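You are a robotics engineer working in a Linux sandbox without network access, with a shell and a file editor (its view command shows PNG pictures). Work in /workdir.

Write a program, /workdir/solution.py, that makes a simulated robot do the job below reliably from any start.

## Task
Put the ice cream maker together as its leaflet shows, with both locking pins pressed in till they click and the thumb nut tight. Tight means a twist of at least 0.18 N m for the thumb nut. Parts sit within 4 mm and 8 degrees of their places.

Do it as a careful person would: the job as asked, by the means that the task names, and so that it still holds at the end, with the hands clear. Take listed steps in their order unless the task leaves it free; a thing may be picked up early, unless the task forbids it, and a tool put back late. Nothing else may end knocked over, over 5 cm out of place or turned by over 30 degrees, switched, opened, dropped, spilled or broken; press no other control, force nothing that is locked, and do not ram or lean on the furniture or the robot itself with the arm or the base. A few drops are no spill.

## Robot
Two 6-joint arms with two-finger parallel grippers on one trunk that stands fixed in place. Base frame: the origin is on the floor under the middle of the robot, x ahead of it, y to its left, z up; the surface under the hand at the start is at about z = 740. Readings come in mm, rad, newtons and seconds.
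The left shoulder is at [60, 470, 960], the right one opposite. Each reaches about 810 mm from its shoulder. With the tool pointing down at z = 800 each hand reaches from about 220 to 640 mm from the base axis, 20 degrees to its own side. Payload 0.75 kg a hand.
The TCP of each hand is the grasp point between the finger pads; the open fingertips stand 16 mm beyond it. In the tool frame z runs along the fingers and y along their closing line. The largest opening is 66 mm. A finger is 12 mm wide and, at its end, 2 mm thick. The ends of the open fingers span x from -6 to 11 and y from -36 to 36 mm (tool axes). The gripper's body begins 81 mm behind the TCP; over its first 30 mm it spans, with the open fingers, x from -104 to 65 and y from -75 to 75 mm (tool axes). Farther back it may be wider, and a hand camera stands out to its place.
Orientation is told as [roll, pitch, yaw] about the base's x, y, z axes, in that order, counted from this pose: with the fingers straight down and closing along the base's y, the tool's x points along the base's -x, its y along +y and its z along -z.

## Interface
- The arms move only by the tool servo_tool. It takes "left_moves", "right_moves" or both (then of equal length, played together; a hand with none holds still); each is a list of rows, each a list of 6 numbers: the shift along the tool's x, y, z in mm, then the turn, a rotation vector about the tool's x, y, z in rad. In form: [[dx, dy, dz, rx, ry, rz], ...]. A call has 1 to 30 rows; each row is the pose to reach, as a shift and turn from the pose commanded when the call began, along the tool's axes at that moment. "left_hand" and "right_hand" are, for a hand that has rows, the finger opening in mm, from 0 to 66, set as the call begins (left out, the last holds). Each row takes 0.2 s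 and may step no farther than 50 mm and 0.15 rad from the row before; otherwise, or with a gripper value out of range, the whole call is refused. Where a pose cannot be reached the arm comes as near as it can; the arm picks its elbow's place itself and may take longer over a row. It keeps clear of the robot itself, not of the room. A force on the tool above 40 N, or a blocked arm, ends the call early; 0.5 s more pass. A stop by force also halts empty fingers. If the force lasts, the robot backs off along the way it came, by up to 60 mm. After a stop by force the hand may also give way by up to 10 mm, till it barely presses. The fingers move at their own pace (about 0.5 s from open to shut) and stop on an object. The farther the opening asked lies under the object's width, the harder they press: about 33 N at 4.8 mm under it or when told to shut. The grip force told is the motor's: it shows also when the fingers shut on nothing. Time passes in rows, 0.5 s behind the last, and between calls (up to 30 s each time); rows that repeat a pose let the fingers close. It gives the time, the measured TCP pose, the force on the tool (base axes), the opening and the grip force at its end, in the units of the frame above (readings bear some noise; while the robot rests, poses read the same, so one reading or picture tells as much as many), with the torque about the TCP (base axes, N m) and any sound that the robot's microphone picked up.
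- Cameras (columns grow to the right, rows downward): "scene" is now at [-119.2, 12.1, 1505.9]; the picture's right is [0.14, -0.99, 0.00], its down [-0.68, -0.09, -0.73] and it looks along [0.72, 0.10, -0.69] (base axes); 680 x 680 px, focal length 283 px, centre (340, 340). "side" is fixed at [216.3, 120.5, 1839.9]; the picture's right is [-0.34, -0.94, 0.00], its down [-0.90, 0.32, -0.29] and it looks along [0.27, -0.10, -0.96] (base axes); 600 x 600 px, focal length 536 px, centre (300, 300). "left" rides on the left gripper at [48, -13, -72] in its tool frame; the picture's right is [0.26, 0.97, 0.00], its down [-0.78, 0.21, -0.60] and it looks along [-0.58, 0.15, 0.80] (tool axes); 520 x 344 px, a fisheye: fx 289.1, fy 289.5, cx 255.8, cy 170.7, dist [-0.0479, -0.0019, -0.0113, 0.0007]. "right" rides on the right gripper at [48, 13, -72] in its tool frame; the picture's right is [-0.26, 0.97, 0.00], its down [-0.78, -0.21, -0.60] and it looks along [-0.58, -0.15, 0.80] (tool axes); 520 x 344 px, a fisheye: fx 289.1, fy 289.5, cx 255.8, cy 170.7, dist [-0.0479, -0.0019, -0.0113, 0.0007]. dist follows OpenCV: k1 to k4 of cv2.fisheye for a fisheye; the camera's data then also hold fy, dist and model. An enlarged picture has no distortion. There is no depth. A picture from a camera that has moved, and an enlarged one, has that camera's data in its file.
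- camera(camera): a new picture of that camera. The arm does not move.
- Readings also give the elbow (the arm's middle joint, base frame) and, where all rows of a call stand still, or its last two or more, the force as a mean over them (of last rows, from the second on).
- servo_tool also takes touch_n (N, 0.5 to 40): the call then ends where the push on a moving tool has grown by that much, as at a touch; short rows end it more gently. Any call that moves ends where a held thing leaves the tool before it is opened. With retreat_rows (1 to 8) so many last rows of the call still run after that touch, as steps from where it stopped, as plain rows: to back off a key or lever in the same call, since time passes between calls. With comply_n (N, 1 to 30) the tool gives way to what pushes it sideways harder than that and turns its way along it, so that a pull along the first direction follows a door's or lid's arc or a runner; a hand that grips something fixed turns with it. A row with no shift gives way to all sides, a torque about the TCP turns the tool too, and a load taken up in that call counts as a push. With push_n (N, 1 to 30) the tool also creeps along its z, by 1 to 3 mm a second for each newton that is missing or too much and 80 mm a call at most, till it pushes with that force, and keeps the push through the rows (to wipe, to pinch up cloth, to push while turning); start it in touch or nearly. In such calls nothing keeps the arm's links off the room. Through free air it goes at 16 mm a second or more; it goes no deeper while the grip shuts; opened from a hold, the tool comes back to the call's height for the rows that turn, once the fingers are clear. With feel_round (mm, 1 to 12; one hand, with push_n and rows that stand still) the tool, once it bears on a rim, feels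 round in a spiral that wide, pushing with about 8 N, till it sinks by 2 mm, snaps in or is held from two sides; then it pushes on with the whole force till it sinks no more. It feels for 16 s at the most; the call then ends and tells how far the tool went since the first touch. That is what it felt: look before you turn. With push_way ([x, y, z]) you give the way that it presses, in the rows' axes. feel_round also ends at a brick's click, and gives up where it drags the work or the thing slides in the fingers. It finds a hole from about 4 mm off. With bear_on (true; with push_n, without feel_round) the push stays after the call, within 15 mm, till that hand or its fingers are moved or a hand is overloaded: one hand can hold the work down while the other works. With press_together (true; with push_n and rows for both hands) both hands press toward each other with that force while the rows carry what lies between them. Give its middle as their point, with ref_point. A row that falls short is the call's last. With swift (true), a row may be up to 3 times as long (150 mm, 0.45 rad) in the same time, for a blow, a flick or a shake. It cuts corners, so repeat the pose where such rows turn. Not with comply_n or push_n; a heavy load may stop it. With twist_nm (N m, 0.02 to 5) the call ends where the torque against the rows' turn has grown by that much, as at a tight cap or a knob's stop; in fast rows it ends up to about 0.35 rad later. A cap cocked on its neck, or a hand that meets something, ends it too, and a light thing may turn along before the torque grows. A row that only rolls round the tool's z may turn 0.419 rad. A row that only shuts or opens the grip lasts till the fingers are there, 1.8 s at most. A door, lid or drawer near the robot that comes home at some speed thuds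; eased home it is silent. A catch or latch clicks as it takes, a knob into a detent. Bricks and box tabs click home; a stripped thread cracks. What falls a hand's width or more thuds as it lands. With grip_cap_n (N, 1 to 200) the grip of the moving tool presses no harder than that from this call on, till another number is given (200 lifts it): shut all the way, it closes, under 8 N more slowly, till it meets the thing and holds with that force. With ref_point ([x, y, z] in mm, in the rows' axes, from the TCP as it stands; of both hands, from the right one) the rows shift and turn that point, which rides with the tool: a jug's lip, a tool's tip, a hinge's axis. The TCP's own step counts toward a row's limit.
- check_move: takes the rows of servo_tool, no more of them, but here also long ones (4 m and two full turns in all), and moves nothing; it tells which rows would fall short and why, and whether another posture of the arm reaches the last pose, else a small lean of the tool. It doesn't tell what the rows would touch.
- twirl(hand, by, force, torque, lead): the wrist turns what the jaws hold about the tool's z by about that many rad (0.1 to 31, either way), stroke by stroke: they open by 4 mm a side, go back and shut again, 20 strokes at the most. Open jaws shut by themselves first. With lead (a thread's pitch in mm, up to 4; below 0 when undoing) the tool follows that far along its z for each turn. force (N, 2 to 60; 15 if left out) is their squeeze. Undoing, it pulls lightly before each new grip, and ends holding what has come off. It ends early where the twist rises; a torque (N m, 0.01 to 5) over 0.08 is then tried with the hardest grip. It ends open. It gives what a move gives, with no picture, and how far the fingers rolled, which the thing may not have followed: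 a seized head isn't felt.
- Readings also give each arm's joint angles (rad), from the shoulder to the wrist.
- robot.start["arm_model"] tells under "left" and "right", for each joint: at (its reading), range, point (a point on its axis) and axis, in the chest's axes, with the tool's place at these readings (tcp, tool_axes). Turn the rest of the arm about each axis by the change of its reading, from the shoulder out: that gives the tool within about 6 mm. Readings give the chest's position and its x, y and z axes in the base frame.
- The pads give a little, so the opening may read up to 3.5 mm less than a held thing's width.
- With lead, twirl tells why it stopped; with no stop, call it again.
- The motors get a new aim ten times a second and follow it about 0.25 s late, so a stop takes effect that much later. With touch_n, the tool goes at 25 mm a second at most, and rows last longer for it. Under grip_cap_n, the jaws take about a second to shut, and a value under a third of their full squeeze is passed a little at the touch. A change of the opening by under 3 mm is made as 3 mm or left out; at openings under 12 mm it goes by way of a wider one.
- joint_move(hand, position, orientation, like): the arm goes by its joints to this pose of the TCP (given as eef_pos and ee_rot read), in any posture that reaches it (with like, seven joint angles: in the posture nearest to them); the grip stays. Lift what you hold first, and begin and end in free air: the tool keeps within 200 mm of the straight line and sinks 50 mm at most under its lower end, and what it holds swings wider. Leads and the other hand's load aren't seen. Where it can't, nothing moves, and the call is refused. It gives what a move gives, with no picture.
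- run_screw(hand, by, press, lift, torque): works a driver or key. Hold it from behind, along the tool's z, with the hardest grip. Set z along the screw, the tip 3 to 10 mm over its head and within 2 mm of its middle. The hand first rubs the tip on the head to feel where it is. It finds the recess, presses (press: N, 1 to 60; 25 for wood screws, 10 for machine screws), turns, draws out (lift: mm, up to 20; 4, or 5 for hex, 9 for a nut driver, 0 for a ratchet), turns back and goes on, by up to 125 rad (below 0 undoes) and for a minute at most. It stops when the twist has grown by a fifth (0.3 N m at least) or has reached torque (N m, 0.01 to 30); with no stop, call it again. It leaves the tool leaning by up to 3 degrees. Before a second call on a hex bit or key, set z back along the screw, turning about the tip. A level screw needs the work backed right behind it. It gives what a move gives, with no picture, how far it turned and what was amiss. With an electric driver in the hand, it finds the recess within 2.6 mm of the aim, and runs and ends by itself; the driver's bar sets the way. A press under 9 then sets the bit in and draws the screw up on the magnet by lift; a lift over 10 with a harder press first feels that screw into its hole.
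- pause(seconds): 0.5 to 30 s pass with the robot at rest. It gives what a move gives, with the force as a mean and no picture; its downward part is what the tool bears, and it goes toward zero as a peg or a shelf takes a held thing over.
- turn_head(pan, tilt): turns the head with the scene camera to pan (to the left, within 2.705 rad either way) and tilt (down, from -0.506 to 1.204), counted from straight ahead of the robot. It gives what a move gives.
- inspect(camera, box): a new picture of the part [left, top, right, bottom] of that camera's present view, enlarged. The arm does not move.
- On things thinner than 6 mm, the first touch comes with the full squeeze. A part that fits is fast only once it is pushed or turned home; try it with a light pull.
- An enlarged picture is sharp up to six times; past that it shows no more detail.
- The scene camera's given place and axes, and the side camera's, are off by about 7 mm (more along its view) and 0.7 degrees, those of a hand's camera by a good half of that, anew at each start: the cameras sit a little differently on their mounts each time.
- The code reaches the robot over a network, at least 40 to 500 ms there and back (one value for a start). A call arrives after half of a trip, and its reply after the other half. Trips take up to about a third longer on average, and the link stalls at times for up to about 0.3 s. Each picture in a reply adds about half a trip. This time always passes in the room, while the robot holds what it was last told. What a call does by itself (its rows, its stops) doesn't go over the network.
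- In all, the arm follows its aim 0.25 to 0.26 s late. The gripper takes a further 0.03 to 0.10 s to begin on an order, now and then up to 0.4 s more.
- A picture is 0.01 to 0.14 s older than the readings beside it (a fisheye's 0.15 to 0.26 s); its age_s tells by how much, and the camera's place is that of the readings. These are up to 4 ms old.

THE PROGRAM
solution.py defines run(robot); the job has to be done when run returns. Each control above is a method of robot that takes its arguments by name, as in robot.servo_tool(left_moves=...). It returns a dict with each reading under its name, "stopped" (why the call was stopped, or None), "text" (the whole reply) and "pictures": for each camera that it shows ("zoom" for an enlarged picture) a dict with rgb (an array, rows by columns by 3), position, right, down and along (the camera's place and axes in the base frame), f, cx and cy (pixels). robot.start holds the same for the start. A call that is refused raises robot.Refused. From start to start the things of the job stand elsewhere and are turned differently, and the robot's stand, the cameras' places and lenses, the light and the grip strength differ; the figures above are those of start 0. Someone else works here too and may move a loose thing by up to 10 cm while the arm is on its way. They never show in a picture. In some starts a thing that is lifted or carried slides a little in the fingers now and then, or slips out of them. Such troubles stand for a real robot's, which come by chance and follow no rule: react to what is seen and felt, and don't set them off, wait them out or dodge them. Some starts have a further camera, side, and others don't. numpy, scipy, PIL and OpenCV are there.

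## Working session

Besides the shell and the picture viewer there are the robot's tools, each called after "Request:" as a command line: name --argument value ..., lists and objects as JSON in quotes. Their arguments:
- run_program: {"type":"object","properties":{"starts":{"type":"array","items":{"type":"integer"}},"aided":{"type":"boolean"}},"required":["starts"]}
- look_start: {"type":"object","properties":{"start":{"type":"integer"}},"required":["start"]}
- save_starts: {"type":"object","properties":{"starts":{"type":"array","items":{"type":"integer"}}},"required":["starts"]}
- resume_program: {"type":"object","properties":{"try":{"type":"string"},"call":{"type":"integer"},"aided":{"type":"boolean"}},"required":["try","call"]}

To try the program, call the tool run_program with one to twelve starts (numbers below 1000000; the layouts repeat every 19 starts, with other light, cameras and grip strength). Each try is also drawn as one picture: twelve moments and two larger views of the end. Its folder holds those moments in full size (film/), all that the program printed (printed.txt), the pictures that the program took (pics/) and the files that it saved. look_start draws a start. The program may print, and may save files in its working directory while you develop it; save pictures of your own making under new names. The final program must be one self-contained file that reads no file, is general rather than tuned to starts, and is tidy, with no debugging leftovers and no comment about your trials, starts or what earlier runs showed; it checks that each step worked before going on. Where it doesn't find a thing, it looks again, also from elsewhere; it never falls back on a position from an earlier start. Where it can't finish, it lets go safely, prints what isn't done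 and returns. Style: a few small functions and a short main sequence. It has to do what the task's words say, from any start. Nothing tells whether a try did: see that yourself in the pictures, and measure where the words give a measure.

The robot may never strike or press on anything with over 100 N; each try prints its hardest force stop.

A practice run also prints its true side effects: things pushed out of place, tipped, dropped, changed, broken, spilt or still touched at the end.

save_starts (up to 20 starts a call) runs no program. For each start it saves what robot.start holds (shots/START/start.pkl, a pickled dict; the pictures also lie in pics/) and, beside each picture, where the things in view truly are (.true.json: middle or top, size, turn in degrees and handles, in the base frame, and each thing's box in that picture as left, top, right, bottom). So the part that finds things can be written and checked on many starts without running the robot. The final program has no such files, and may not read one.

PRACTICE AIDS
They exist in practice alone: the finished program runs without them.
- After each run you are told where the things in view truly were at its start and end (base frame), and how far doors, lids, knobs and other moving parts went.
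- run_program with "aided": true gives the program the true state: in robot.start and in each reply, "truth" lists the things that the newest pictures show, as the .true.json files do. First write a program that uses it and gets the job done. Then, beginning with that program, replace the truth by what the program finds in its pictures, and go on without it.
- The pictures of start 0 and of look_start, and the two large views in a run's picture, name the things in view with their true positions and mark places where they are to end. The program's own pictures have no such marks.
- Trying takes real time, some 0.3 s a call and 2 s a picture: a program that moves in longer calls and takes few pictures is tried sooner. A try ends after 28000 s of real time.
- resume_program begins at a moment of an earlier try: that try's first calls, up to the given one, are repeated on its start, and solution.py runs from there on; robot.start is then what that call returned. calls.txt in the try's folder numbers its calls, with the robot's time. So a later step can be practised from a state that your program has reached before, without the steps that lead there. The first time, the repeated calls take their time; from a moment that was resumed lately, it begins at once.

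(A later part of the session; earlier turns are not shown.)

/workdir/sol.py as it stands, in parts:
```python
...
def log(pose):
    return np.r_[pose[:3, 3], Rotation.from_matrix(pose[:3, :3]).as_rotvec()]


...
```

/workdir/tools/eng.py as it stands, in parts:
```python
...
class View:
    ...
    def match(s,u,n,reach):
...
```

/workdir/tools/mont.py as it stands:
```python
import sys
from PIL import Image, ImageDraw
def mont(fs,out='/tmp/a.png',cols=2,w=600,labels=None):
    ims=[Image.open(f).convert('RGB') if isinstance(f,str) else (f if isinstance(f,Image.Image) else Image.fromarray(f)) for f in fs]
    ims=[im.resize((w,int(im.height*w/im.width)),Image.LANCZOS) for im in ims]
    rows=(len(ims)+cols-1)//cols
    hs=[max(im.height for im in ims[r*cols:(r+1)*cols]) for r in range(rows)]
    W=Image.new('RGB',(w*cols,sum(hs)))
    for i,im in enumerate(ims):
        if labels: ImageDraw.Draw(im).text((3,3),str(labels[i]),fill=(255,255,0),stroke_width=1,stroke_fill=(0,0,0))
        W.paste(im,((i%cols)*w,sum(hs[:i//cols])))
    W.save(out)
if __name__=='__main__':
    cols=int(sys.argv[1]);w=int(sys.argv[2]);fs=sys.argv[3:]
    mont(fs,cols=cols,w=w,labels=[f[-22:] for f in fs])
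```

```bash
cd /workdir && cat > /tmp/tw.py <<'EOF'
import sys,re
for s in sys.argv[1:]:
    print('==',s);cur=[];on=False
    for l in open('runs/%s/log.txt'%s):
        m=re.match(r'\[(\d+) .*?\]\s+(.*)',l)
        if not m: continue
        c,t=m.groups()
        if t.startswith('LOOK thumb') : print(c,t[:170])
        if t.startswith('grip left 0'): cur=[c+' w'+t.split()[3]+' F'+t.split()[4]+':'];on=True
        elif t.startswith('roll') and on:
            p=t.replace('[',' ').replace(']',' ').split();cur.append('%d/%.0f'%(round(float(p[2])*100),float(p[7])-900)+('' if float(p[4])>24.9 else 'w%.0f'%float(p[4])))
        elif t.startswith('grip left 35') or t.startswith('Trouble'):
            if on and len(cur)>1 and (max(int(x.split('/')[0]) for x in cur[1:])>11 or t[0]=='T'): print(' '.join(cur))
            elif on and len(cur)>1: print(cur[0],len(cur)-1,cur[-1],end=' | ')
            if t[0]=='T' and len(cur)>1: print('   ',t[:90])
            on=False;cur=[]
EOF
python3 /tmp/tw.py 035_start{164,165,158,166,155,157,161,162,153} | cut -c1-330
```

```text
== 035_start164
526 LOOK thumb nut [-0.1 -4.  60.7 -1.5  0.2 -1.2] base [-1.6 -1.5 17.3  0.1  0.4  3.5] hand [  -5.6    0.5  -19.3   -9.4    6.  -127.4] TRUE ([309.0, 13.0, 986.0], -124.0, 6
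529 LOOK thumb nut [ 0.5  1.4 15.3 -0.1 -0.  -0.1] base [-1.6 -1.5 17.2  0.1  0.4  3.5] hand [  -5.6    0.5  -19.3   -9.5    6.  -127.4] TRUE ([313.0, 10.0, 940.0], -123.0, 7
548 LOOK thumb nut [-0.6  0.6 18.1 -0.4 -0.7  0.8] base [-1.9 -1.8 17.5  0.1  0.5  2.8] hand [  -5.6    0.5  -19.1  -10.1    6.1 -127.4] TRUE ([314.0, 11.0, 943.0], -123.0, 6
563 LOOK thumb nut [ 3.3 -1.7  6.3 -4.7 -4.1 -0.5] base [-1.9 -1.9 17.6  0.1  0.5  2.6] hand  TRUE ([312.0, 9.0, 932.0], -123.0, 0) est-true [-7.   2.2  1.1]
574 LOOK thumb nut [ 0.2  2.   6.5  1.7 -0.7 45.2] base [-2.  -1.6 17.5  0.1  0.5  4.7] hand  TRUE ([312.0, 9.0, 932.0], -123.0, 0) est-true [-4.1  1.9  1.4]
585 w25.20 F32.90: 1 11/37 | 595 w25.90 F32.80: 1 4/38 | 603 w26.20 F33.30: 1 5/40 | 612 w26.40 F33.70: 1 5/38 | 620 w25.90 F33.00: 3 2/38 | 630 w25.70 F33.00: 12 2/39 | 653 w26.20 F33.70: 12 6/38 | 671 w26.20 F32.90: 5/39 6/38 1/38 25/37 37/37 38/36 14/36 14/35 11/35 20/35w25 22/35w24 22/35w25 21/35w24 -3/34w21 24/35w12
    Trouble: the left arm stopped: stopped in row 1 (left hand): the held thing left the tool;
711 LOOK thumb nut [ 1.8  2.5  0.3  2.9  0.1 45.6] base [-2.1 -1.6 17.7  0.1  0.4  5.3] hand  TRUE ([309.0, 10.0, 926.0], 164.0, 1) est-true [-3.4  1.3  1.3]
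722 w25.20 F33.00: 21/39 41/39 25/38 7/36 25/36 52/36w25
734 w25.20 F33.70: 24/39 31/39 11/37w22
    Trouble: the left arm stopped: stopped in row 3 (left hand): the held thing left the tool;
763 LOOK thumb nut [ 1.5  2.9 -0.   2.3  0.5 45.7] base [-2.2 -1.6 17.6  0.1  0.4  5. ] hand  TRUE ([310.0, 3.0, 926.0], 101.0, 1) est-true [-3.4  1.5  1. ]
776 w25.90 F32.80: 15/35 41/35 64/35
787 w25.40 F32.60: 27/37 3/36 10/36w25
    Trouble: the left arm stopped: stopped in row 4 (left hand): the held thing left the tool;
817 LOOK thumb nut [ 1.4  2.6  0.1  2.4  0.6 45.7] base [-2.2 -1.7 17.7  0.1  0.4  6.1] hand  TRUE ([310.0, 4.0, 927.0], 92.0, 1) est-true [-4.   1.4  0.1]
828 w25.20 F32.50: 29/38 6/36 36/36 36/36
838 w25.40 F33.00: 27/36 3/35 16/35w24 42/35w24
    Trouble: the left arm stopped: stopped in row 3 (left hand): the held thing left the tool;
867 LOOK thumb nut [ 1.1  2.3 -0.1  2.3  0.6 45.7] base [-2.2 -1.7 17.6  0.1  0.4  6.6] hand  TRUE ([296.0, 8.0, 926.0], 91.0, 0) est-true [-3.7  0.7  0.9]
878 w25.20 F32.80: 15/38 18/37 49/36
887 w25.20 F33.10: 27/38 12/37 18/37w25 34/37w24
    Trouble: the left arm stopped: stopped in row 3 (left hand): the held thing left the tool;
917 LOOK thumb nut [ 0.7  2.9 -0.1  2.2  0.9 45.8] base [-2.2 -1.6 17.6  0.1  0.4  6.5] hand  TRUE ([296.0, 6.0, 926.0], 90.0, 1) est-true [-3.5  1.9  0.9]
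929 w25.20 F33.20: 17/37 15/35 37/35 15/35w24 16/36w23
    Trouble: the left arm stopped: stopped in row 3 (left hand): the held thing left the tool;
959 LOOK thumb nut [ 1.   3.3 -0.   2.1  1.2 46. ] base [-2.2 -1.6 17.6  0.1  0.4  5. ] hand  TRUE ([296.0, 6.0, 927.0], 88.0, 1) est-true [-3.7  1.7 -0.1]
970 w25.20 F32.90: 29/39 7/37 17/36w24
    Trouble: the left arm stopped: stopped in row 3 (left hand): the held thing left the tool;
998 LOOK thumb nut [ 1.   2.4  0.   2.4  1.3 46. ] base [-2.2 -1.7 17.6  0.1  0.4  5.5] hand  TRUE ([295.0, 8.0, 927.0], 88.0, 1) est-true [-3.3  0.7 -0. ]
1008 w25.20 F33.10: 22/37 5/35 7/35 19/36w20
    Trouble: the left arm stopped: stopped in row 3 (left hand): the held thing left the tool;
== 035_start165
491 LOOK thumb nut [ 3.3 -0.6 61.1 -0.  -0.9 -1. ] base [   2.7   -1.6   17.6    1.3   -0.5 -179.3] hand [ -2.1  -0.7 -21.3  -5.4   6.1 -67.6] TRUE ([315.0, 5.0, 986.0], -20.
494 LOOK thumb nut [-0.4 -0.3 14.7 -0.1  0.   0.1] base [   2.7   -1.5   17.6    1.3   -0.6 -179.3] hand [ -2.   -0.7 -21.5  -5.3   6.1 -67.6] TRUE ([314.0, 10.0, 941.0], -19
505 LOOK thumb nut [-0.5 -0.9  6.9 -0.8 -0.6  0. ] base [   2.8   -1.7   17.6    1.3   -0.5 -179.5] hand  TRUE ([313.0, 10.0, 932.0], -19.0, 0) est-true [ 0.7 -1.1  1.8]
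519 LOOK thumb nut [ -0.4  -0.2   5.7  -1.2  -0.8 -74.9] base [  2.4  -1.7  17.5  -1.4   0.5 179.9] hand  TRUE ([313.0, 10.0, 932.0], -19.0, 0) est-true [ 1.9 -1.5  0.5]
530 w25.20 F33.30: 1 7/37 | 539 w25.90 F33.20: 1 5/36 | 577 LOOK thumb nut [ -1.   -0.8   4.4  -1.   -1.6 -74.7] base [   2.4   -1.5   17.4    1.4   -0.5 -179.1] hand  TRUE ([302.0, 19.0, 930.0], -129.0, 0) est-true [ 1.6 -0.7  1.
589 w25.20 F33.00: 1 3/38 | 597 w25.90 F33.00: 1 3/36 | 608 w26.20 F32.80: 10 3/36 | 624 w26.20 F33.10: 12 4/37 | 642 w26.40 F33.90: 10/38 5/38 5/38 5/38 9/37 22/37 2/36 34/35 19/35 22/35w24 11/34w24 19/34w24 29/34w24 6/34w21
    Trouble: the left arm stopped: stopped in row 4 (left hand): the held thing left the tool;
683 LOOK thumb nut [ -1.1  -1.4   0.3  -0.8  -4.5 -74.3] base [   2.4   -1.6   17.4    1.4   -0.5 -179. ] hand  TRUE ([294.0, 26.0, 926.0], -45.0, 1) est-true [ 2.  -1.8  1. 
696 w26.20 F33.20: 17/39 27/39 25/39 29/39 34/39
707 w26.20 F33.00: 34/35 34/35 41/35
718 LOOK thumb nut [-0.4 -0.6 -1.1 -0.6 -0.5  0. ] base [   2.5   -1.1   17.3    1.2   -0.5 -179.3] hand  TRUE ([294.0, 25.0, 926.0], -136.0, 0) est-true [ 2.7 -0.8 -0.4]
== 035_start158
658 LOOK thumb nut [-0.2  2.4 59.1  7.4 -0.9  0.1] base [-3.4 -1.5 15.6 -0.6  1.5  0.9] hand [ -2.1   0.9 -20.2   7.    3.9  82.4] TRUE ([308.0, 3.0, 984.0], -99.0, 1) est-tr
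661 LOOK thumb nut [-2.5  1.3 21.2  0.6 -0.1 -0. ] base [-3.4 -1.5 15.6 -0.6  1.5  0.9] hand [ -1.7   0.9 -20.7   7.    3.9  82.4] TRUE ([311.0, 5.0, 947.0], -99.0, 6) est-tr
679 LOOK thumb nut [ 0.7 -1.9 15.1 -9.   0.1  0.3] base [-3.4 -1.5 15.6 -0.6  1.5  0.9] hand [  2.5   1.2 -22.2  -0.4  -2.4  82.7] TRUE ([312.0, 2.0, 941.0], -100.0, 1) est-t
699 LOOK thumb nut [-1.9  2.1  5.7 -1.1  2.2  1.3] base [-3.4 -1.6 15.8 -0.6  1.4  1.8] hand  TRUE ([312.0, 4.0, 932.0], -99.0, 0) est-true [ 1.   3.5 -1.4]
712 LOOK thumb nut [-1.7 -0.1  7.5  1.  -1.1 90.7] base [-3.3 -1.6 16.  -0.6  1.4  1.5] hand  TRUE ([312.0, 4.0, 932.0], -99.0, 0) est-true [0.1 2.1 0.6]
750 LOOK thumb nut [ 1.1 -1.6  7.  -5.2 -4.  89.9] base [-3.4 -1.3 16.2 -0.6  1.4  4.7] hand  TRUE ([311.0, 21.0, 932.0], 122.0, 0) est-true [-2.2  2.3  0.2]
762 w25.20 F32.80: 17/34w19
800 LOOK thumb nut [ 1.9 -0.3  4.4 -7.7 -6.4 90.7] base [-3.3 -1.1 16.2 -0.6  1.3  3.8] hand  TRUE ([334.0, -10.0, 931.0], 94.0, 1) est-true [-1.7  3.1 -1.4]
== 035_start166
861 LOOK thumb nut [ 3.4  0.  58.7 -1.2 -1.7 -0.5] base [ 1.2  0.7 17.7  0.1 -0.4 -1.6] hand [-10.1  -1.1 -17.7 -10.1  46.  -20.7] TRUE ([304.0, -36.0, 984.0], -171.0, 2) est
864 LOOK thumb nut [-1.5 -0.1 16.6  0.7  0.8  0.5] base [ 1.   0.7 17.5  0.1 -0.4 -1.7] hand [-11.7  -0.  -18.1  -9.5  46.4 -20.9] TRUE ([305.0, -32.0, 943.0], -170.0, 1) est
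878 LOOK thumb nut [ 0.3  0.9  5.2 -0.1  1.4  0.4] base [ 1.1  0.8 17.5  0.1 -0.4 -2. ] hand  TRUE ([305.0, -35.0, 932.0], -170.0, 0) est-true [ 9.3 -1.   0.5]
904 LOOK thumb nut [  0.7   3.    7.6  -1.2  -4.3 118.2] base [ 1.2  0.6 17.6  0.1 -0.4  3.9] hand  TRUE ([291.0, -5.0, 932.0], -171.0, 0) est-true [ 7.  -1.5  2.8]
918 w25.20 F33.00: 1 -2/41 | 929 w25.90 F32.70: 1 7/35 | 938 w25.50 F32.70: 1 3/35 | 947 w25.30 F32.50: 1 3/34 | 989 LOOK thumb nut [  3.5   2.2   3.5  -2.1  -5.  117.4] base [ 1.3  0.7 17.5  0.1 -0.4  5.4] hand  TRUE ([281.0, -1.0, 929.0], -83.0, 1) est-true [ 7.2 -1.4  1.7]
1003 w26.20 F32.90: 1 3/38 | 1011 w25.30 F33.10: 10 7/37 | 1029 w25.60 F32.90: 4/40 2/40 3/40 8/39 7/39 6/39 6/39 19/38 29/38 34/38 37/37
1050 w25.60 F33.10: 14/40 12/40 12/40 16/39 18/39 23/39 28/38 27/38 36/38
1067 LOOK thumb nut [ 0.3 -0.4  1.1  0.2 -0.4 -0. ] base [ 1.6  0.6 17.6  0.2 -0.4  5. ] hand  TRUE ([283.0, -1.0, 926.0], 82.0, 0) est-true [ 8.7 -1.7  2.4]
== 035_start155
922 LOOK thumb nut [-0.3 -2.4 62.3  1.3  0.7  1.5] base [   2.1   -5.7   17.4    1.4   -2.4 -175.8] hand [ -3.3   0.6 -18.7  -1.8   7.6 -45.1] TRUE ([320.0, 0.0, 988.0], -18.
925 LOOK thumb nut [-0.3 -1.8 15.1 -0.2  0.6  0.2] base [   2.1   -5.7   17.5    1.4   -2.4 -175.8] hand [ -3.4   0.6 -18.6  -1.7   7.7 -45.2] TRUE ([319.0, 0.0, 941.0], -20.
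938 LOOK thumb nut [0.7 0.6 6.5 1.1 0.6 0. ] base [   2.3   -5.7   17.5    1.3   -2.4 -176. ] hand  TRUE ([321.0, 0.0, 932.0], -21.0, 0) est-true [-7.3 -4.9  1.2]
951 LOOK thumb nut [   0.2   -1.6    5.8    0.8   -1.6 -135.1] base [   2.2   -5.6   17.5    1.3   -2.4 -174.9] hand  TRUE ([321.0, 0.0, 932.0], -21.0, 0) est-true [-6.8 -5.5
962 w25.40 F32.50: 1 3/38 | 970 w26.00 F32.90: 1 8/38 | 978 w26.10 F33.10: 1 6/38 | 986 w26.30 F33.10: 1 3/38 | 995 w26.30 F33.40: 12 7/38 | 1013 w25.20 F33.40: 12 5/38 | 1031 w25.90 F33.10: 12 7/39 | 1050 w26.30 F33.10: 7/41 5/40 5/40 10/40 42/39 21/39 23/38w25 12/38w24 21/37w24 17/38w24 26/37w24 16/37w24 4/36w21
    Trouble: the left arm stopped: stopped in row 3 (left hand): the held thing left the tool;
1090 LOOK thumb nut [  -1.3   -1.8    0.2    0.6   -5.9 -135.1] base [   2.3   -5.6   17.5    1.4   -2.4 -175.2] hand  TRUE ([318.0, 0.0, 926.0], -87.0, 1) est-true [-5.6 -5.8
1103 w25.40 F32.80: 19/41 23/40 52/40
1113 w25.20 F33.00: 25/40 46/39
1120 w25.70 F33.10: 21/38 18/36 55/36
1128 w25.20 F32.80: 55/37
1137 w25.90 F33.00: 38/37 18/35 35/35 44/35
1149 LOOK thumb nut [-0.9 -1.  -1.3  0.2 -1.  -0. ] base [   2.4   -5.    17.4    1.1   -2.5 -175.3] hand  TRUE ([318.0, -2.0, 926.0], -171.0, 0) est-true [-5.4 -4.5 -0.8]
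== 035_start157
839 LOOK thumb nut [ 0.5  1.8 57.4  0.2  3.1  0. ] base [-1.2 -0.3 16.6 -0.2  0.3 -0.5] hand [  0.6  -0.3 -21.9  -4.8 -12.3  29.6] TRUE ([304.0, 15.0, 983.0], -96.0, 3) est-t
842 LOOK thumb nut [ 4.1 -2.5 16.6 -1.1 -1.4  0.2] base [-1.2 -0.3 16.6 -0.2  0.3 -0.5] hand [  1.2  -0.4 -22.   -5.5 -13.7  29.5] TRUE ([305.0, 19.0, 943.0], -96.0, 7) est-t
858 LOOK thumb nut [-0.5  0.1  5.7  0.1  0.6  0.1] base [-1.4 -0.3 16.6 -0.2  0.2 -0.4] hand  TRUE ([305.0, 14.0, 932.0], -95.0, 0) est-true [ 3.3 -1.8 -0.1]
871 LOOK thumb nut [  0.6  -0.9   6.2  -1.4   0.9 179.7] base [-1.5 -0.3 16.4 -0.2  0.2  0.1] hand  TRUE ([305.0, 14.0, 932.0], -95.0, 0) est-true [ 3.  -2.1  0.2]
883 w25.20 F31.00: 1 4/40 | 891 w25.90 F31.00: 1 9/38 | 899 w26.20 F31.00: 1 4/38 | 907 w26.40 F30.20: 1 6/38 | 915 w25.70 F31.20: 8 5/37 | 931 w25.40 F30.80: 12 5/37 | 949 w25.90 F30.70: 12 4/36 | 967 w25.90 F31.10: 5/37 5/37 4/37 7/37 31/36 42/35 41/35
980 w26.20 F31.00: 14/38 22/38 23/38 26/38 28/38 28/37
994 LOOK thumb nut [-0.6 -0.1  1.1 -0.2  0.1  0. ] base [-2.  -0.4 16.6 -0.2  0.2  0.1] hand  TRUE ([305.0, 16.0, 926.0], 161.0, 0) est-true [ 2.3 -2.1  1.4]
== 035_start161
553 LOOK thumb nut [ -2.7  -1.3  62.5 -12.2   2.7  -0.3] base [-1.3 -3.1 17.9 -1.   0.2 -6.5] hand [  1.1  -1.  -21.2  -4.4  -2.1  97.6] TRUE ([328.0, -2.0, 991.0], 149.0, 6)
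556 LOOK thumb nut [ 4.1  4.3 20.8  8.5 -1.5  0.1] base [-1.3 -3.1 17.9 -1.   0.2 -6.6] hand [ -1.9  -0.9 -18.1   3.1   4.1  97.6] TRUE ([333.0, -3.0, 946.0], 149.0, 7) est-t
571 LOOK thumb nut [0.9 0.6 7.2 2.4 0.6 0.4] base [-1.2 -3.2 18.  -1.   0.2 -6.6] hand  TRUE ([331.0, -4.0, 932.0], 150.0, 0) est-true [-5.3 -1.6  2.2]
585 LOOK thumb nut [ -1.1  -1.6   5.7  -1.9   0.7 -74.8] base [-1.2 -3.1 17.8 -1.   0.2 -6.7] hand  TRUE ([331.0, -4.0, 932.0], 150.0, 0) est-true [-5.4 -3.2  0.6]
596 w25.50 F32.80: 1 6/37 | 607 w25.80 F32.90: 1 4/37 | 615 w26.20 F33.30: 1 5/37 | 624 w26.20 F33.00: 3 1/39 | 634 w26.20 F32.80: 12 3/37 | 653 w25.50 F32.70: 12 8/37 | 672 w25.80 F33.00: 12 8/36 | 692 w26.20 F32.50: 8/39 -1/39 5/38 2/38 35/37 33/36 21/35 37/35w25
706 w26.20 F33.40: 12/39 20/39 13/38 28/37 29/37 31/37
720 LOOK thumb nut [0.9 0.4 0.1 0.8 0.  0. ] base [-0.6 -2.7 18.  -0.9  0.3 -6.6] hand  TRUE ([330.0, -2.0, 926.0], 50.0, 0) est-true [-5.3 -2.4  1.1]
== 035_start162
578 LOOK thumb nut [-2.5  0.8 63.9  0.6  4.4 -1.1] base [ -0.7   0.1  17.2  -0.2   0.2 178.1] hand [  -1.    -0.6  -20.5   -5.6    2.  -157.6] TRUE ([317.0, -9.0, 989.0], 34.
581 LOOK thumb nut [-1.5 -2.2 15.4 -0.1  0.  -0.1] base [ -0.7   0.1  17.3  -0.2   0.2 178.1] hand [  -0.9   -0.6  -20.6   -5.3    2.  -157.6] TRUE ([318.0, -7.0, 941.0], 35.
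601 LOOK thumb nut [ 1.1  0.7  6.5 -0.1 -1.2  0.1] base [ -0.7  -0.1  17.4  -0.2   0.1 177.8] hand  TRUE ([314.0, -8.0, 932.0], 29.0, 1) est-true [ 4.8 -3.1  1.4]
614 LOOK thumb nut [ -1.2  -0.1   5.7   1.1  -0.3 120.5] base [ -0.9   0.   17.5  -0.2   0.1 176.4] hand  TRUE ([314.0, -8.0, 932.0], 29.0, 1) est-true [ 5.5 -3.6  0.7]
625 w26.30 F32.90: 1 5/39 | 633 w25.20 F33.20: 1 7/40 | 643 w25.50 F33.00: 1 5/39 | 652 w26.00 F33.40: 3 3/40 | 662 w26.30 F33.30: 12 5/40 | 680 w25.50 F32.90: 12 2/40 | 699 w25.20 F32.50: 12 6/40 | 717 w26.00 F33.10: 7/41 5/41 10/41 11/40 16/40 15/40 17/40 20/40 22/40 27/39 26/39 30/39
735 w26.00 F32.80: 30/40 32/40 33/40
746 LOOK thumb nut [-0.7 -0.7 -0.4  0.2  0.3  0. ] base [ -0.3   0.3  17.2  -0.2   0.3 176.1] hand  TRUE ([315.0, -9.0, 926.0], -97.0, 0) est-true [ 5.3 -3.7  0.4]
== 035_start153
518 LOOK thumb nut [ 6.3 -1.2 58.9  2.8  0.1  0. ] base [ 2.5 -1.4 18.5 -0.1 -1.   2.2] hand [ -1.9  -0.1 -20.3   7.9   8.9  74.8] TRUE ([326.0, -5.0, 988.0], 9.0, 2) est-tru
521 LOOK thumb nut [2.  1.3 9.6 0.5 0.1 0.3] base [ 2.5 -1.4 18.6 -0.1 -1.   2.2] hand [ -1.6   0.  -20.6   7.8   8.7  74.8] TRUE ([319.0, -4.0, 938.0], 9.0, 4) est-true [ 1.
536 LOOK thumb nut [-0.7 -0.7  5.1  0.3 -0.3  0.3] base [ 2.6 -1.5 18.7 -0.  -1.   1.4] hand  TRUE ([318.0, -6.0, 932.0], 9.0, 0) est-true [-0.4  0.8  0.9]
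549 LOOK thumb nut [   1.4    1.4    5.    -1.2    0.  -179.9] base [ 2.3 -1.5 18.2 -0.1 -1.   1.8] hand  TRUE ([317.0, -6.0, 932.0], 8.0, 0) est-true [0.7 0.  0.3]
561 w25.70 F27.80: 15/32w19
571 w25.40 F28.20: 1 4/36 | 580 w25.00 F28.40: 1 9/36 | 589 w25.40 F28.10: 12 4/36 | 608 w25.40 F27.60: 6/39 7/39 4/38 6/38 5/37 5/37 8/36 26/36 21/35 5/34w24 12/34w21 19/36w13 21/36w12
628 w25.00 F27.70: 7/40 7/40 9/39 7/38 4/37 4/36 7/36 11/36 1/35w23 14/34w20 10/35w13 17/35w12
650 w25.40 F28.30: 12 6/40 | 668 w25.40 F28.50: 12 5/39 | 689 w25.40 F27.80: 12 7/36 | 709 w25.40 F27.70: 0/41 12/41 16/41 17/40 19/40 25/40 23/40 22/40 29/39 28/39 34/37
726 w25.40 F28.10: 36/36 35/35 11/35 7/33w21 75/33w23
739 LOOK thumb nut [ 0.3  1.   0.  -0.6 -0.1 -0. ] base [ 2.5 -1.  18.  -0.2 -1.   1.2] hand  TRUE ([318.0, -8.0, 926.0], -119.0, 0) est-true [-0.   0.4  1.1]
```

```bash
cd /workdir && show(){ awk -v a=$2 -v b=$3 '{c=substr($1,2)+0} c>=a && c<=b' runs/035_start$1/log.txt | cut -c1-${4:-170}; }; echo 159; show 159 290 340 | grep -v "  pic.*\(tub\|tray\)"; echo 161; show 161 278 335 | grep -v "  pic.*\(tub\|tray\)"
```

```text
159
[290 601 2249]   move left 5 [294. 103. 937.] err [ 0.5  0.7 -4.4] w 58.10
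[292 601 2254] plan left cross bar [274. 340. 747.] cost 72.23 w 34.80 50.80 pitch 16 q [-1.   0.3  2.6  1.1  0.6  2.7] [-1.   0.5  1.4 -0.1  1.   0.4] 0.2s
[292 601 2254] plan left cross bar [274. 340. 747.] cost 73.14 w 34.80 50.80 pitch 32 q [-1.   0.5  2.4  0.8  0.9 -0.3] [-0.3  0.7  1.8 -0.6  1.1 -0.7] 0.2s
[294 615 2286]   move left 42 [248. 324. 810.] err [ 1.  -2.4  1.4] w 50.90
[295 615 2288]   pic 86 left f464 cross bar 0.81 [-2.9  0.2  1.1  2.6  0.5  0.2]
[295 615 2288] SIGHT cross bar tilt 20 TRUE ([272.0, 340.0, 755.0], 90.0, 21) est-true [-2.5 -0.9  0.4]
[296 616 2292]   move left 3 [249. 326. 804.] err [-9.4 -7.2 19.3] w 50.90
[297 616 2294]   pic 87 left f460 cross bar 0.83 [-0.2 -0.2 -0.  -0.6  0.1 -0. ]
[297 616 2294] SIGHT cross bar tilt 21 TRUE ([272.0, 340.0, 755.0], 90.0, 21) est-true [-2.3 -1.   0.5]
[298 618 2298]   move left 7 [244. 325. 805.] err [-21.6 -14.3  41.2] w 50.90
[299 618 2300]   move left 7 [243. 325. 805.] err [-21.8 -14.3  41.4] w 50.90
[300 619 2302]   move left 7 [243. 325. 805.] err [-21.9 -14.3  41.4] w 50.90
[301 620 2304]   move left 7 [243. 325. 805.] err [-22.  -14.2  41.5] w 50.90
[302 621 2306]   move left 7 [243. 325. 805.] err [-22.  -14.1  41.6] w 50.90
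[303 622 2308]   move left 7 [242. 325. 807.] err [-22.7 -14.   42.7] w 50.90
[303 622 2308] Trouble: the left hand does not get to its place
[303 622 2308] CHECKPOINT trouble_303 call 303
[304 623 2313]   move left 1 [221. 311. 845.] err [-21.2 -14.3  39. ] w 61.20
[305 626 2319]   move left 5 [185. 263. 932.] err [-15.8 -32.6  45.9] w 61.20
[307 638 2347]   move left 50 [ 260.  571. 1140.] err [-40.   11.2  61.3] w 61.20
[312 640 2358] CHECKPOINT 7_312 call 312
[312 640 2359] plan left cross bar [273. 339. 747.] cost 55.44 w 34.80 50.80 pitch 32 q [-1.   0.5  2.3  0.8  0.9 -0.2] [-1.   0.3  1.7 -0.4  0.6 -2.5] 0.4s
[312 640 2359] plan left cross bar [273. 339. 747.] cost 55.95 w 34.80 50.80 pitch 32 q [-1.   0.5  2.3  0.8  0.9 -0.2] [-0.3  0.7  1.8 -0.6  1.1 -0.7] 0.3s
[313 649 2382]   move left 21 [265. 311. 809.] err [12.   6.6  7.3] w 50.90
[314 649 2385]   pic 91 left f456 cross bar 0.35 [-0. -0. -0.  0.  0.  0.]
[314 649 2385] Trouble: the cross bar is not where it was
[314 649 2385] CHECKPOINT trouble_314 call 314
[315 651 2391]   move left 1 [268. 321. 809.] err [ 4.2  9.8 -0.3] w 61.20
[316 654 2396]   move left 5 [263. 303. 850.] err [6.1 9.  1.1] w 61.20
[317 659 2406]   move left 18 [ 295.  572. 1082.] err [-5.7 12.8  1.5] w 61.20
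[322 660 2418] CHECKPOINT 7_322 call 322
[324 667 2432]   move left 15 [276. 322. 984.] err [ 1.3 -1.8 -1.3] w 66.10
[326 673 2449]   move left 22 [288. 343. 986.] err [-1.1  0.9  0.8] w 66.10
[327 673 2454] detect cross bar 3 2.85 [243. 255. 749.] tilt 1 2.4s
[327 673 2455]   pic 95 scene f1501 cross bar 0.97 [-0.5  0.7 -0.8  0.8  0.1  0.3]
[327 673 2455]   pic 96 left f339 cross bar 0.96 [ 0.3 -0.5  1.3 -0.2 -0.3 -0.1]
[327 673 2455]   pic 97 left f339 cross bar 0.96 [-0.  -0.   0.1 -0.4 -0.  -0. ]
[327 673 2456] plan left cross bar [243. 256. 741.] cost 15.11 w 34.80 50.80 pitch 8 q [-0.9  0.4  2.3  0.1  0.6 -2.6] [-1.1  0.6  1.3 -0.   1.2  0.3] 0.9s
[327 673 2457] plan left cross bar [243. 256. 741.] cost 15.48 w 34.80 50.80 pitch 8 q [-0.9  0.4  2.3  0.1  0.6  0.5] [-0.6  0.6  1.8  0.   0.9  0.2] 1.0s
[328 680 2476]   move left 13 [243. 251. 810.] err [-1.   0.8  1. ] w 50.90
[329 680 2478]   pic 98 left f468 cross bar 0.82 [ 0.7  0.3 -0.2 -0.8  0.3  0.1]
[329 680 2478] SIGHT cross bar tilt 1 TRUE ([245.0, 256.0, 749.0], 90.0, 0) est-true [-1.5 -0.7  0.4]
[330 683 2484]   move left 3 [243. 255. 779.] err [-1.8  1.5 -2.1] w 50.90
[331 683 2486]   pic 99 left f465 cross bar 0.80 [ 0.5  0.3  0.5 -0.1 -0.2 -0.1]
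[331 683 2486] SIGHT cross bar tilt 1 TRUE ([245.0, 256.0, 749.0], 90.0, 0) est-true [-1.2 -1.1  0.8]
[332 685 2491]   move left 3 [244. 255. 770.] err [ 0.4 -1.1 10.1] w 50.90
[333 686 2494]   move left 2 [241. 259. 768.] err [-2.3  2.7  8.4] w 50.90
[334 687 2497]   move left 2 [241. 260. 768.] err [-2.5  3.6  8.2] w 50.90
[335 688 2500]   move left 2 [241. 260. 768.] err [-2.6  3.8  8.1] w 50.90
[336 689 2502]   move left 2 [241. 260. 768.] err [-2.8  4.   8. ] w 50.90
[337 690 2505]   move left 2 [241. 261. 767.] err [-2.8  4.1  7.9] w 50.90
[337 690 2505] Trouble: the left hand does not get to its place
[337 690 2505] CHECKPOINT trouble_337 call 337
[338 691 2509]   move left 1 [237. 265. 768.] err [-3.6  4.8  0.3] w 61.20
[339 693 2515]   move left 5 [240. 255. 821.] err [ 0.1 -1.3  4. ] w 61.20
[340 698 2529]   move left 17 [ 318.  564. 1102.] err [18.7  3.6 22.6] w 61.20
161
[278 576 2164]   pic 80 right f556 lid 0.80 [ 0.7 -0.3  1.4  0.2 -1.7 -0. ]
[278 576 2165]   pic 81 scene f2051 lid 0.74 [ 0.2  0.  -0.1 -0.1  0.2  0. ]
[278 576 2165] LOOK lid [-0.5 -0.5  0.5 -0.1 -0.6  0. ] base [324.8  -5.  739.4  -0.1  -0.1  79.5] hand  TRUE ([329.0, -2.0, 873.0], -72.0, 0) est-true [-4.8 -2.3  0.9]
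[278 576 2165] SEATED lid [-0.5 -0.5  0.5 -0.1 -0.6  0. ]
[278 576 2165] CHECKPOINT 7_278 call 278
[278 576 2165] plan left cross bar [281. 311. 749.] cost 80.30 w 34.80 50.80 pitch 0 q [-0.9  0.3  2.7  1.8  0.4  2. ] [-1.1  0.7  0.9  0.   1.5  0.7] 0.3s
[278 576 2166] plan left cross bar [281. 311. 749.] cost 81.35 w 34.80 50.80 pitch 0 q [-0.9  0.3  2.7  1.8  0.4  2. ] [-0.8  0.5  1.9  0.   0.7 -1.6] 0.6s
[280 587 2192]   move right 28 [ 297. -559. 1086.] err [-3.2  0.7  4.4] w 39.10
[282 598 2220]   move left 47 [256. 313. 813.] err [ 7.7 -0.6  4.3] w 51.30
[283 598 2222]   pic 82 left f453 cross bar 0.90 [-1.6  0.   0.3  1.2 -0.1 -0. ]
[283 598 2222] SIGHT cross bar tilt 27 TRUE ([278.0, 313.0, 756.0], 90.0, 28) est-true [-1.8 -3.   0.7]
[284 600 2225]   move left 3 [255. 317. 809.] err [-5.7  4.  24.6] w 51.30
[285 600 2227]   pic 83 left f456 cross bar 0.90 [-0.1 -0.4  0.1 -0.   0.   0.1]
[285 600 2227] SIGHT cross bar tilt 27 TRUE ([278.0, 313.0, 756.0], 90.0, 28) est-true [-1.5 -3.1  1. ]
[286 602 2233]   move left 7 [258. 318. 808.] err [-11.3   4.8  44.2] w 51.30
[287 604 2240]   move left 7 [261. 313. 807.] err [-8.2  0.2 43.2] w 51.30
[288 607 2246]   move left 7 [261. 315. 803.] err [-8.8  2.2 39.4] w 51.30
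[289 610 2253]   move left 8 [264. 322. 802.] err [-4.8  9.9 37.9] w 51.30
[290 614 2261]   move left 11 [255. 322. 800.] err [-14.    9.6  35.8] w 51.30
[291 616 2265]   move left 12 [233. 332. 816.] err [-34.1  21.1  52.5] w 51.30
[291 616 2265] Trouble: the left hand does not get to its place
[291 616 2265] CHECKPOINT trouble_291 call 291
[292 618 2270]   move left 1 [210. 343. 868.] err [-20.   13.2  52.6] w 61.20
[293 621 2279]   move left 5 [200. 347. 980.] err [-0.9 12.5 64. ] w 61.20
[295 630 2297]   move left 30 [ 138.  633. 1093.] err [-167.7   72.1   13.8] w 61.20
[300 633 2308] CHECKPOINT 7_300 call 300
[300 633 2309] plan left cross bar [280. 310. 749.] cost 78.98 w 34.80 50.80 pitch 48 q [-1.1  0.7  2.1  0.7  1.2  2.9] [-0.8  0.5  1.7 -1.1  0.7  1.7] 0.3s
[300 633 2309] plan left cross bar [280. 310. 749.] cost 86.34 w 34.80 50.80 pitch 40 q [-1.1  0.6  2.2  0.7  1.1  2.8] [-0.5  0.7  1.8 -0.8  1.   2.4] 0.6s
[302 650 2347]   move left 51 [270. 277. 806.] err [13.1 10.3 12.4] w 51.30
[303 650 2350]   pic 87 left f315 cross bar 0.90 [ 0.8 -0.1 -1.1 -0.5  0.5  0.2]
[303 650 2350] SIGHT cross bar tilt 28 TRUE ([278.0, 313.0, 756.0], 90.0, 28) est-true [-1.5 -2.3  0.3]
[304 652 2357]   move left 5 [271. 300. 781.] err [ 5.7 11.1  4.1] w 51.30
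[305 652 2361]   pic 88 left f202 cross bar 0.91 [ 0.1  0.1  0.4 -0.6 -0.1 -0.2]
[305 652 2361] SIGHT cross bar tilt 28 TRUE ([278.0, 314.0, 756.0], 90.0, 27) est-true [-1.7 -3.2  0.6]
[306 656 2375]   move left 6 [275. 306. 771.] err [2.9 0.8 6.8] w 50.30
[307 657 2379] TEXT servo_tool ["left joints allow a turn about the tool's z of: [0.0, -0.349]", 'stops so far: 1, the hardest at 41 N', 'stopped in row 3 (left hand): th
[307 657 2379] Trouble: the left arm stopped: stopped in row 3 (left hand): the force on the tool passed its limit at 41 N (the readings are from after the stop); the com
[307 657 2379] CHECKPOINT trouble_307 call 307
[308 658 2383]   move left 1 [278. 306. 774.] err [ 3.5 -0.2  2.7] w 59.50
[309 659 2386]   move left 5 [273. 301. 776.] err [ 10.4  32.7 -27.6] w 60.90
[310 664 2406] TEXT servo_tool ["left joints allow a turn about the tool's z of: [0.0, -0.524]", 'stops so far: 2, the hardest at 49 N', 'stopped in row 3 (left hand): th
[310 664 2406] Trouble: the left arm stopped: stopped in row 3 (left hand): the force on the tool passed its limit at 49 N (the readings are from after the stop); the com
[311 665 2410]   move left 1 [278. 301. 775.] err [ 1.  -0.4  0.8] w 65.30
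[312 666 2413]   move left 5 [278. 301. 775.] err [ 16.7  35.4 -31.5] w 65.30
[313 670 2429] TEXT servo_tool ["left joints allow a turn about the tool's z of: [0.0, -0.524]", 'stops so far: 3, the hardest at 49 N', 'stopped in row 3 (left hand): th
[313 670 2429] Trouble: the left arm stopped: stopped in row 3 (left hand): the force on the tool passed its limit at 46 N (the readings are from after the stop); the com
[314 671 2431]   move left 1 [278. 302. 775.] err [ 0.  -0.1  0.1] w 66.00
[315 672 2433]   move left 5 [278. 302. 776.] err [ 16.6  34.8 -31.4] w 66.00
[316 677 2452] TEXT servo_tool ["left joints allow a turn about the tool's z of: [0.349, -0.524]", 'stops so far: 4, the hardest at 49 N', 'stopped in row 3 (left hand): 
[316 677 2452] Trouble: the left arm stopped: stopped in row 3 (left hand): the force on the tool passed its limit at 40 N (the readings are from after the stop); the com
[320 678 2466] CHECKPOINT 7_320 call 320
[320 678 2467] plan left cross bar [281. 311. 749.] cost 81.63 w 34.80 50.80 pitch 48 q [-1.1  0.7  2.1  0.7  1.2 -0.3] [-0.8  0.5  1.7 -1.1  0.7 -1.4] 0.5s
[320 678 2468] plan left cross bar [281. 311. 749.] cost 89.97 w 34.80 50.80 pitch 56 q [ 0.1  0.7  2.7 -1.9  1.1 -2.3] [-0.6  1.1  1.2 -0.5  1.8  2.7] 0.8s
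[322 687 2502]   move left 34 [348. 419. 813.] err [ 87.7 153.4  23.2] w 50.70
[323 687 2507]   pic 92 left f209 cross bar 0.32 [ 0.  0.  0. -0. -0. -0.]
[323 687 2507] Trouble: the cross bar is not where it was
[323 687 2507] CHECKPOINT trouble_323 call 323
[326 701 2551]   move left 50 [ 434.  478. 1053.] err [137.2 -85.5 -26.9] w 50.70
[331 703 2564] CHECKPOINT 7_331 call 331
[333 710 2580]   move left 17 [273. 297. 982.] err [-1.7  1.  -3.2] w 66.00
[335 716 2599]   move left 23 [300. 322. 987.] err [ 2.7 -1.1  2.1] w 66.00
```

```bash
cd /workdir && ls runs/035_start159 | head -8; ls runs/035_start159/film; python3 tools/mont.py 3 600 runs/035_start159/v086.jpg runs/035_start159/v091.jpg runs/035_start159/v095.jpg runs/035_start159/v099.jpg runs/035_start161/v082.jpg runs/035_start161/v088.jpg
```

```text
calls.txt
ck_0_31.pkl
ck_1_78.pkl
ck_2_106.pkl
ck_3_135.pkl
ck_4_162.pkl
ck_5_191.pkl
ck_6_232.pkl
00_0s.png
01_28s.png
02_84s.png
03_131s.png
04_169s.png
05_215s.png
06_286s.png
07_363s.png
08_457s.png
09_564s.png
10_698s.png
11_840s.png
```

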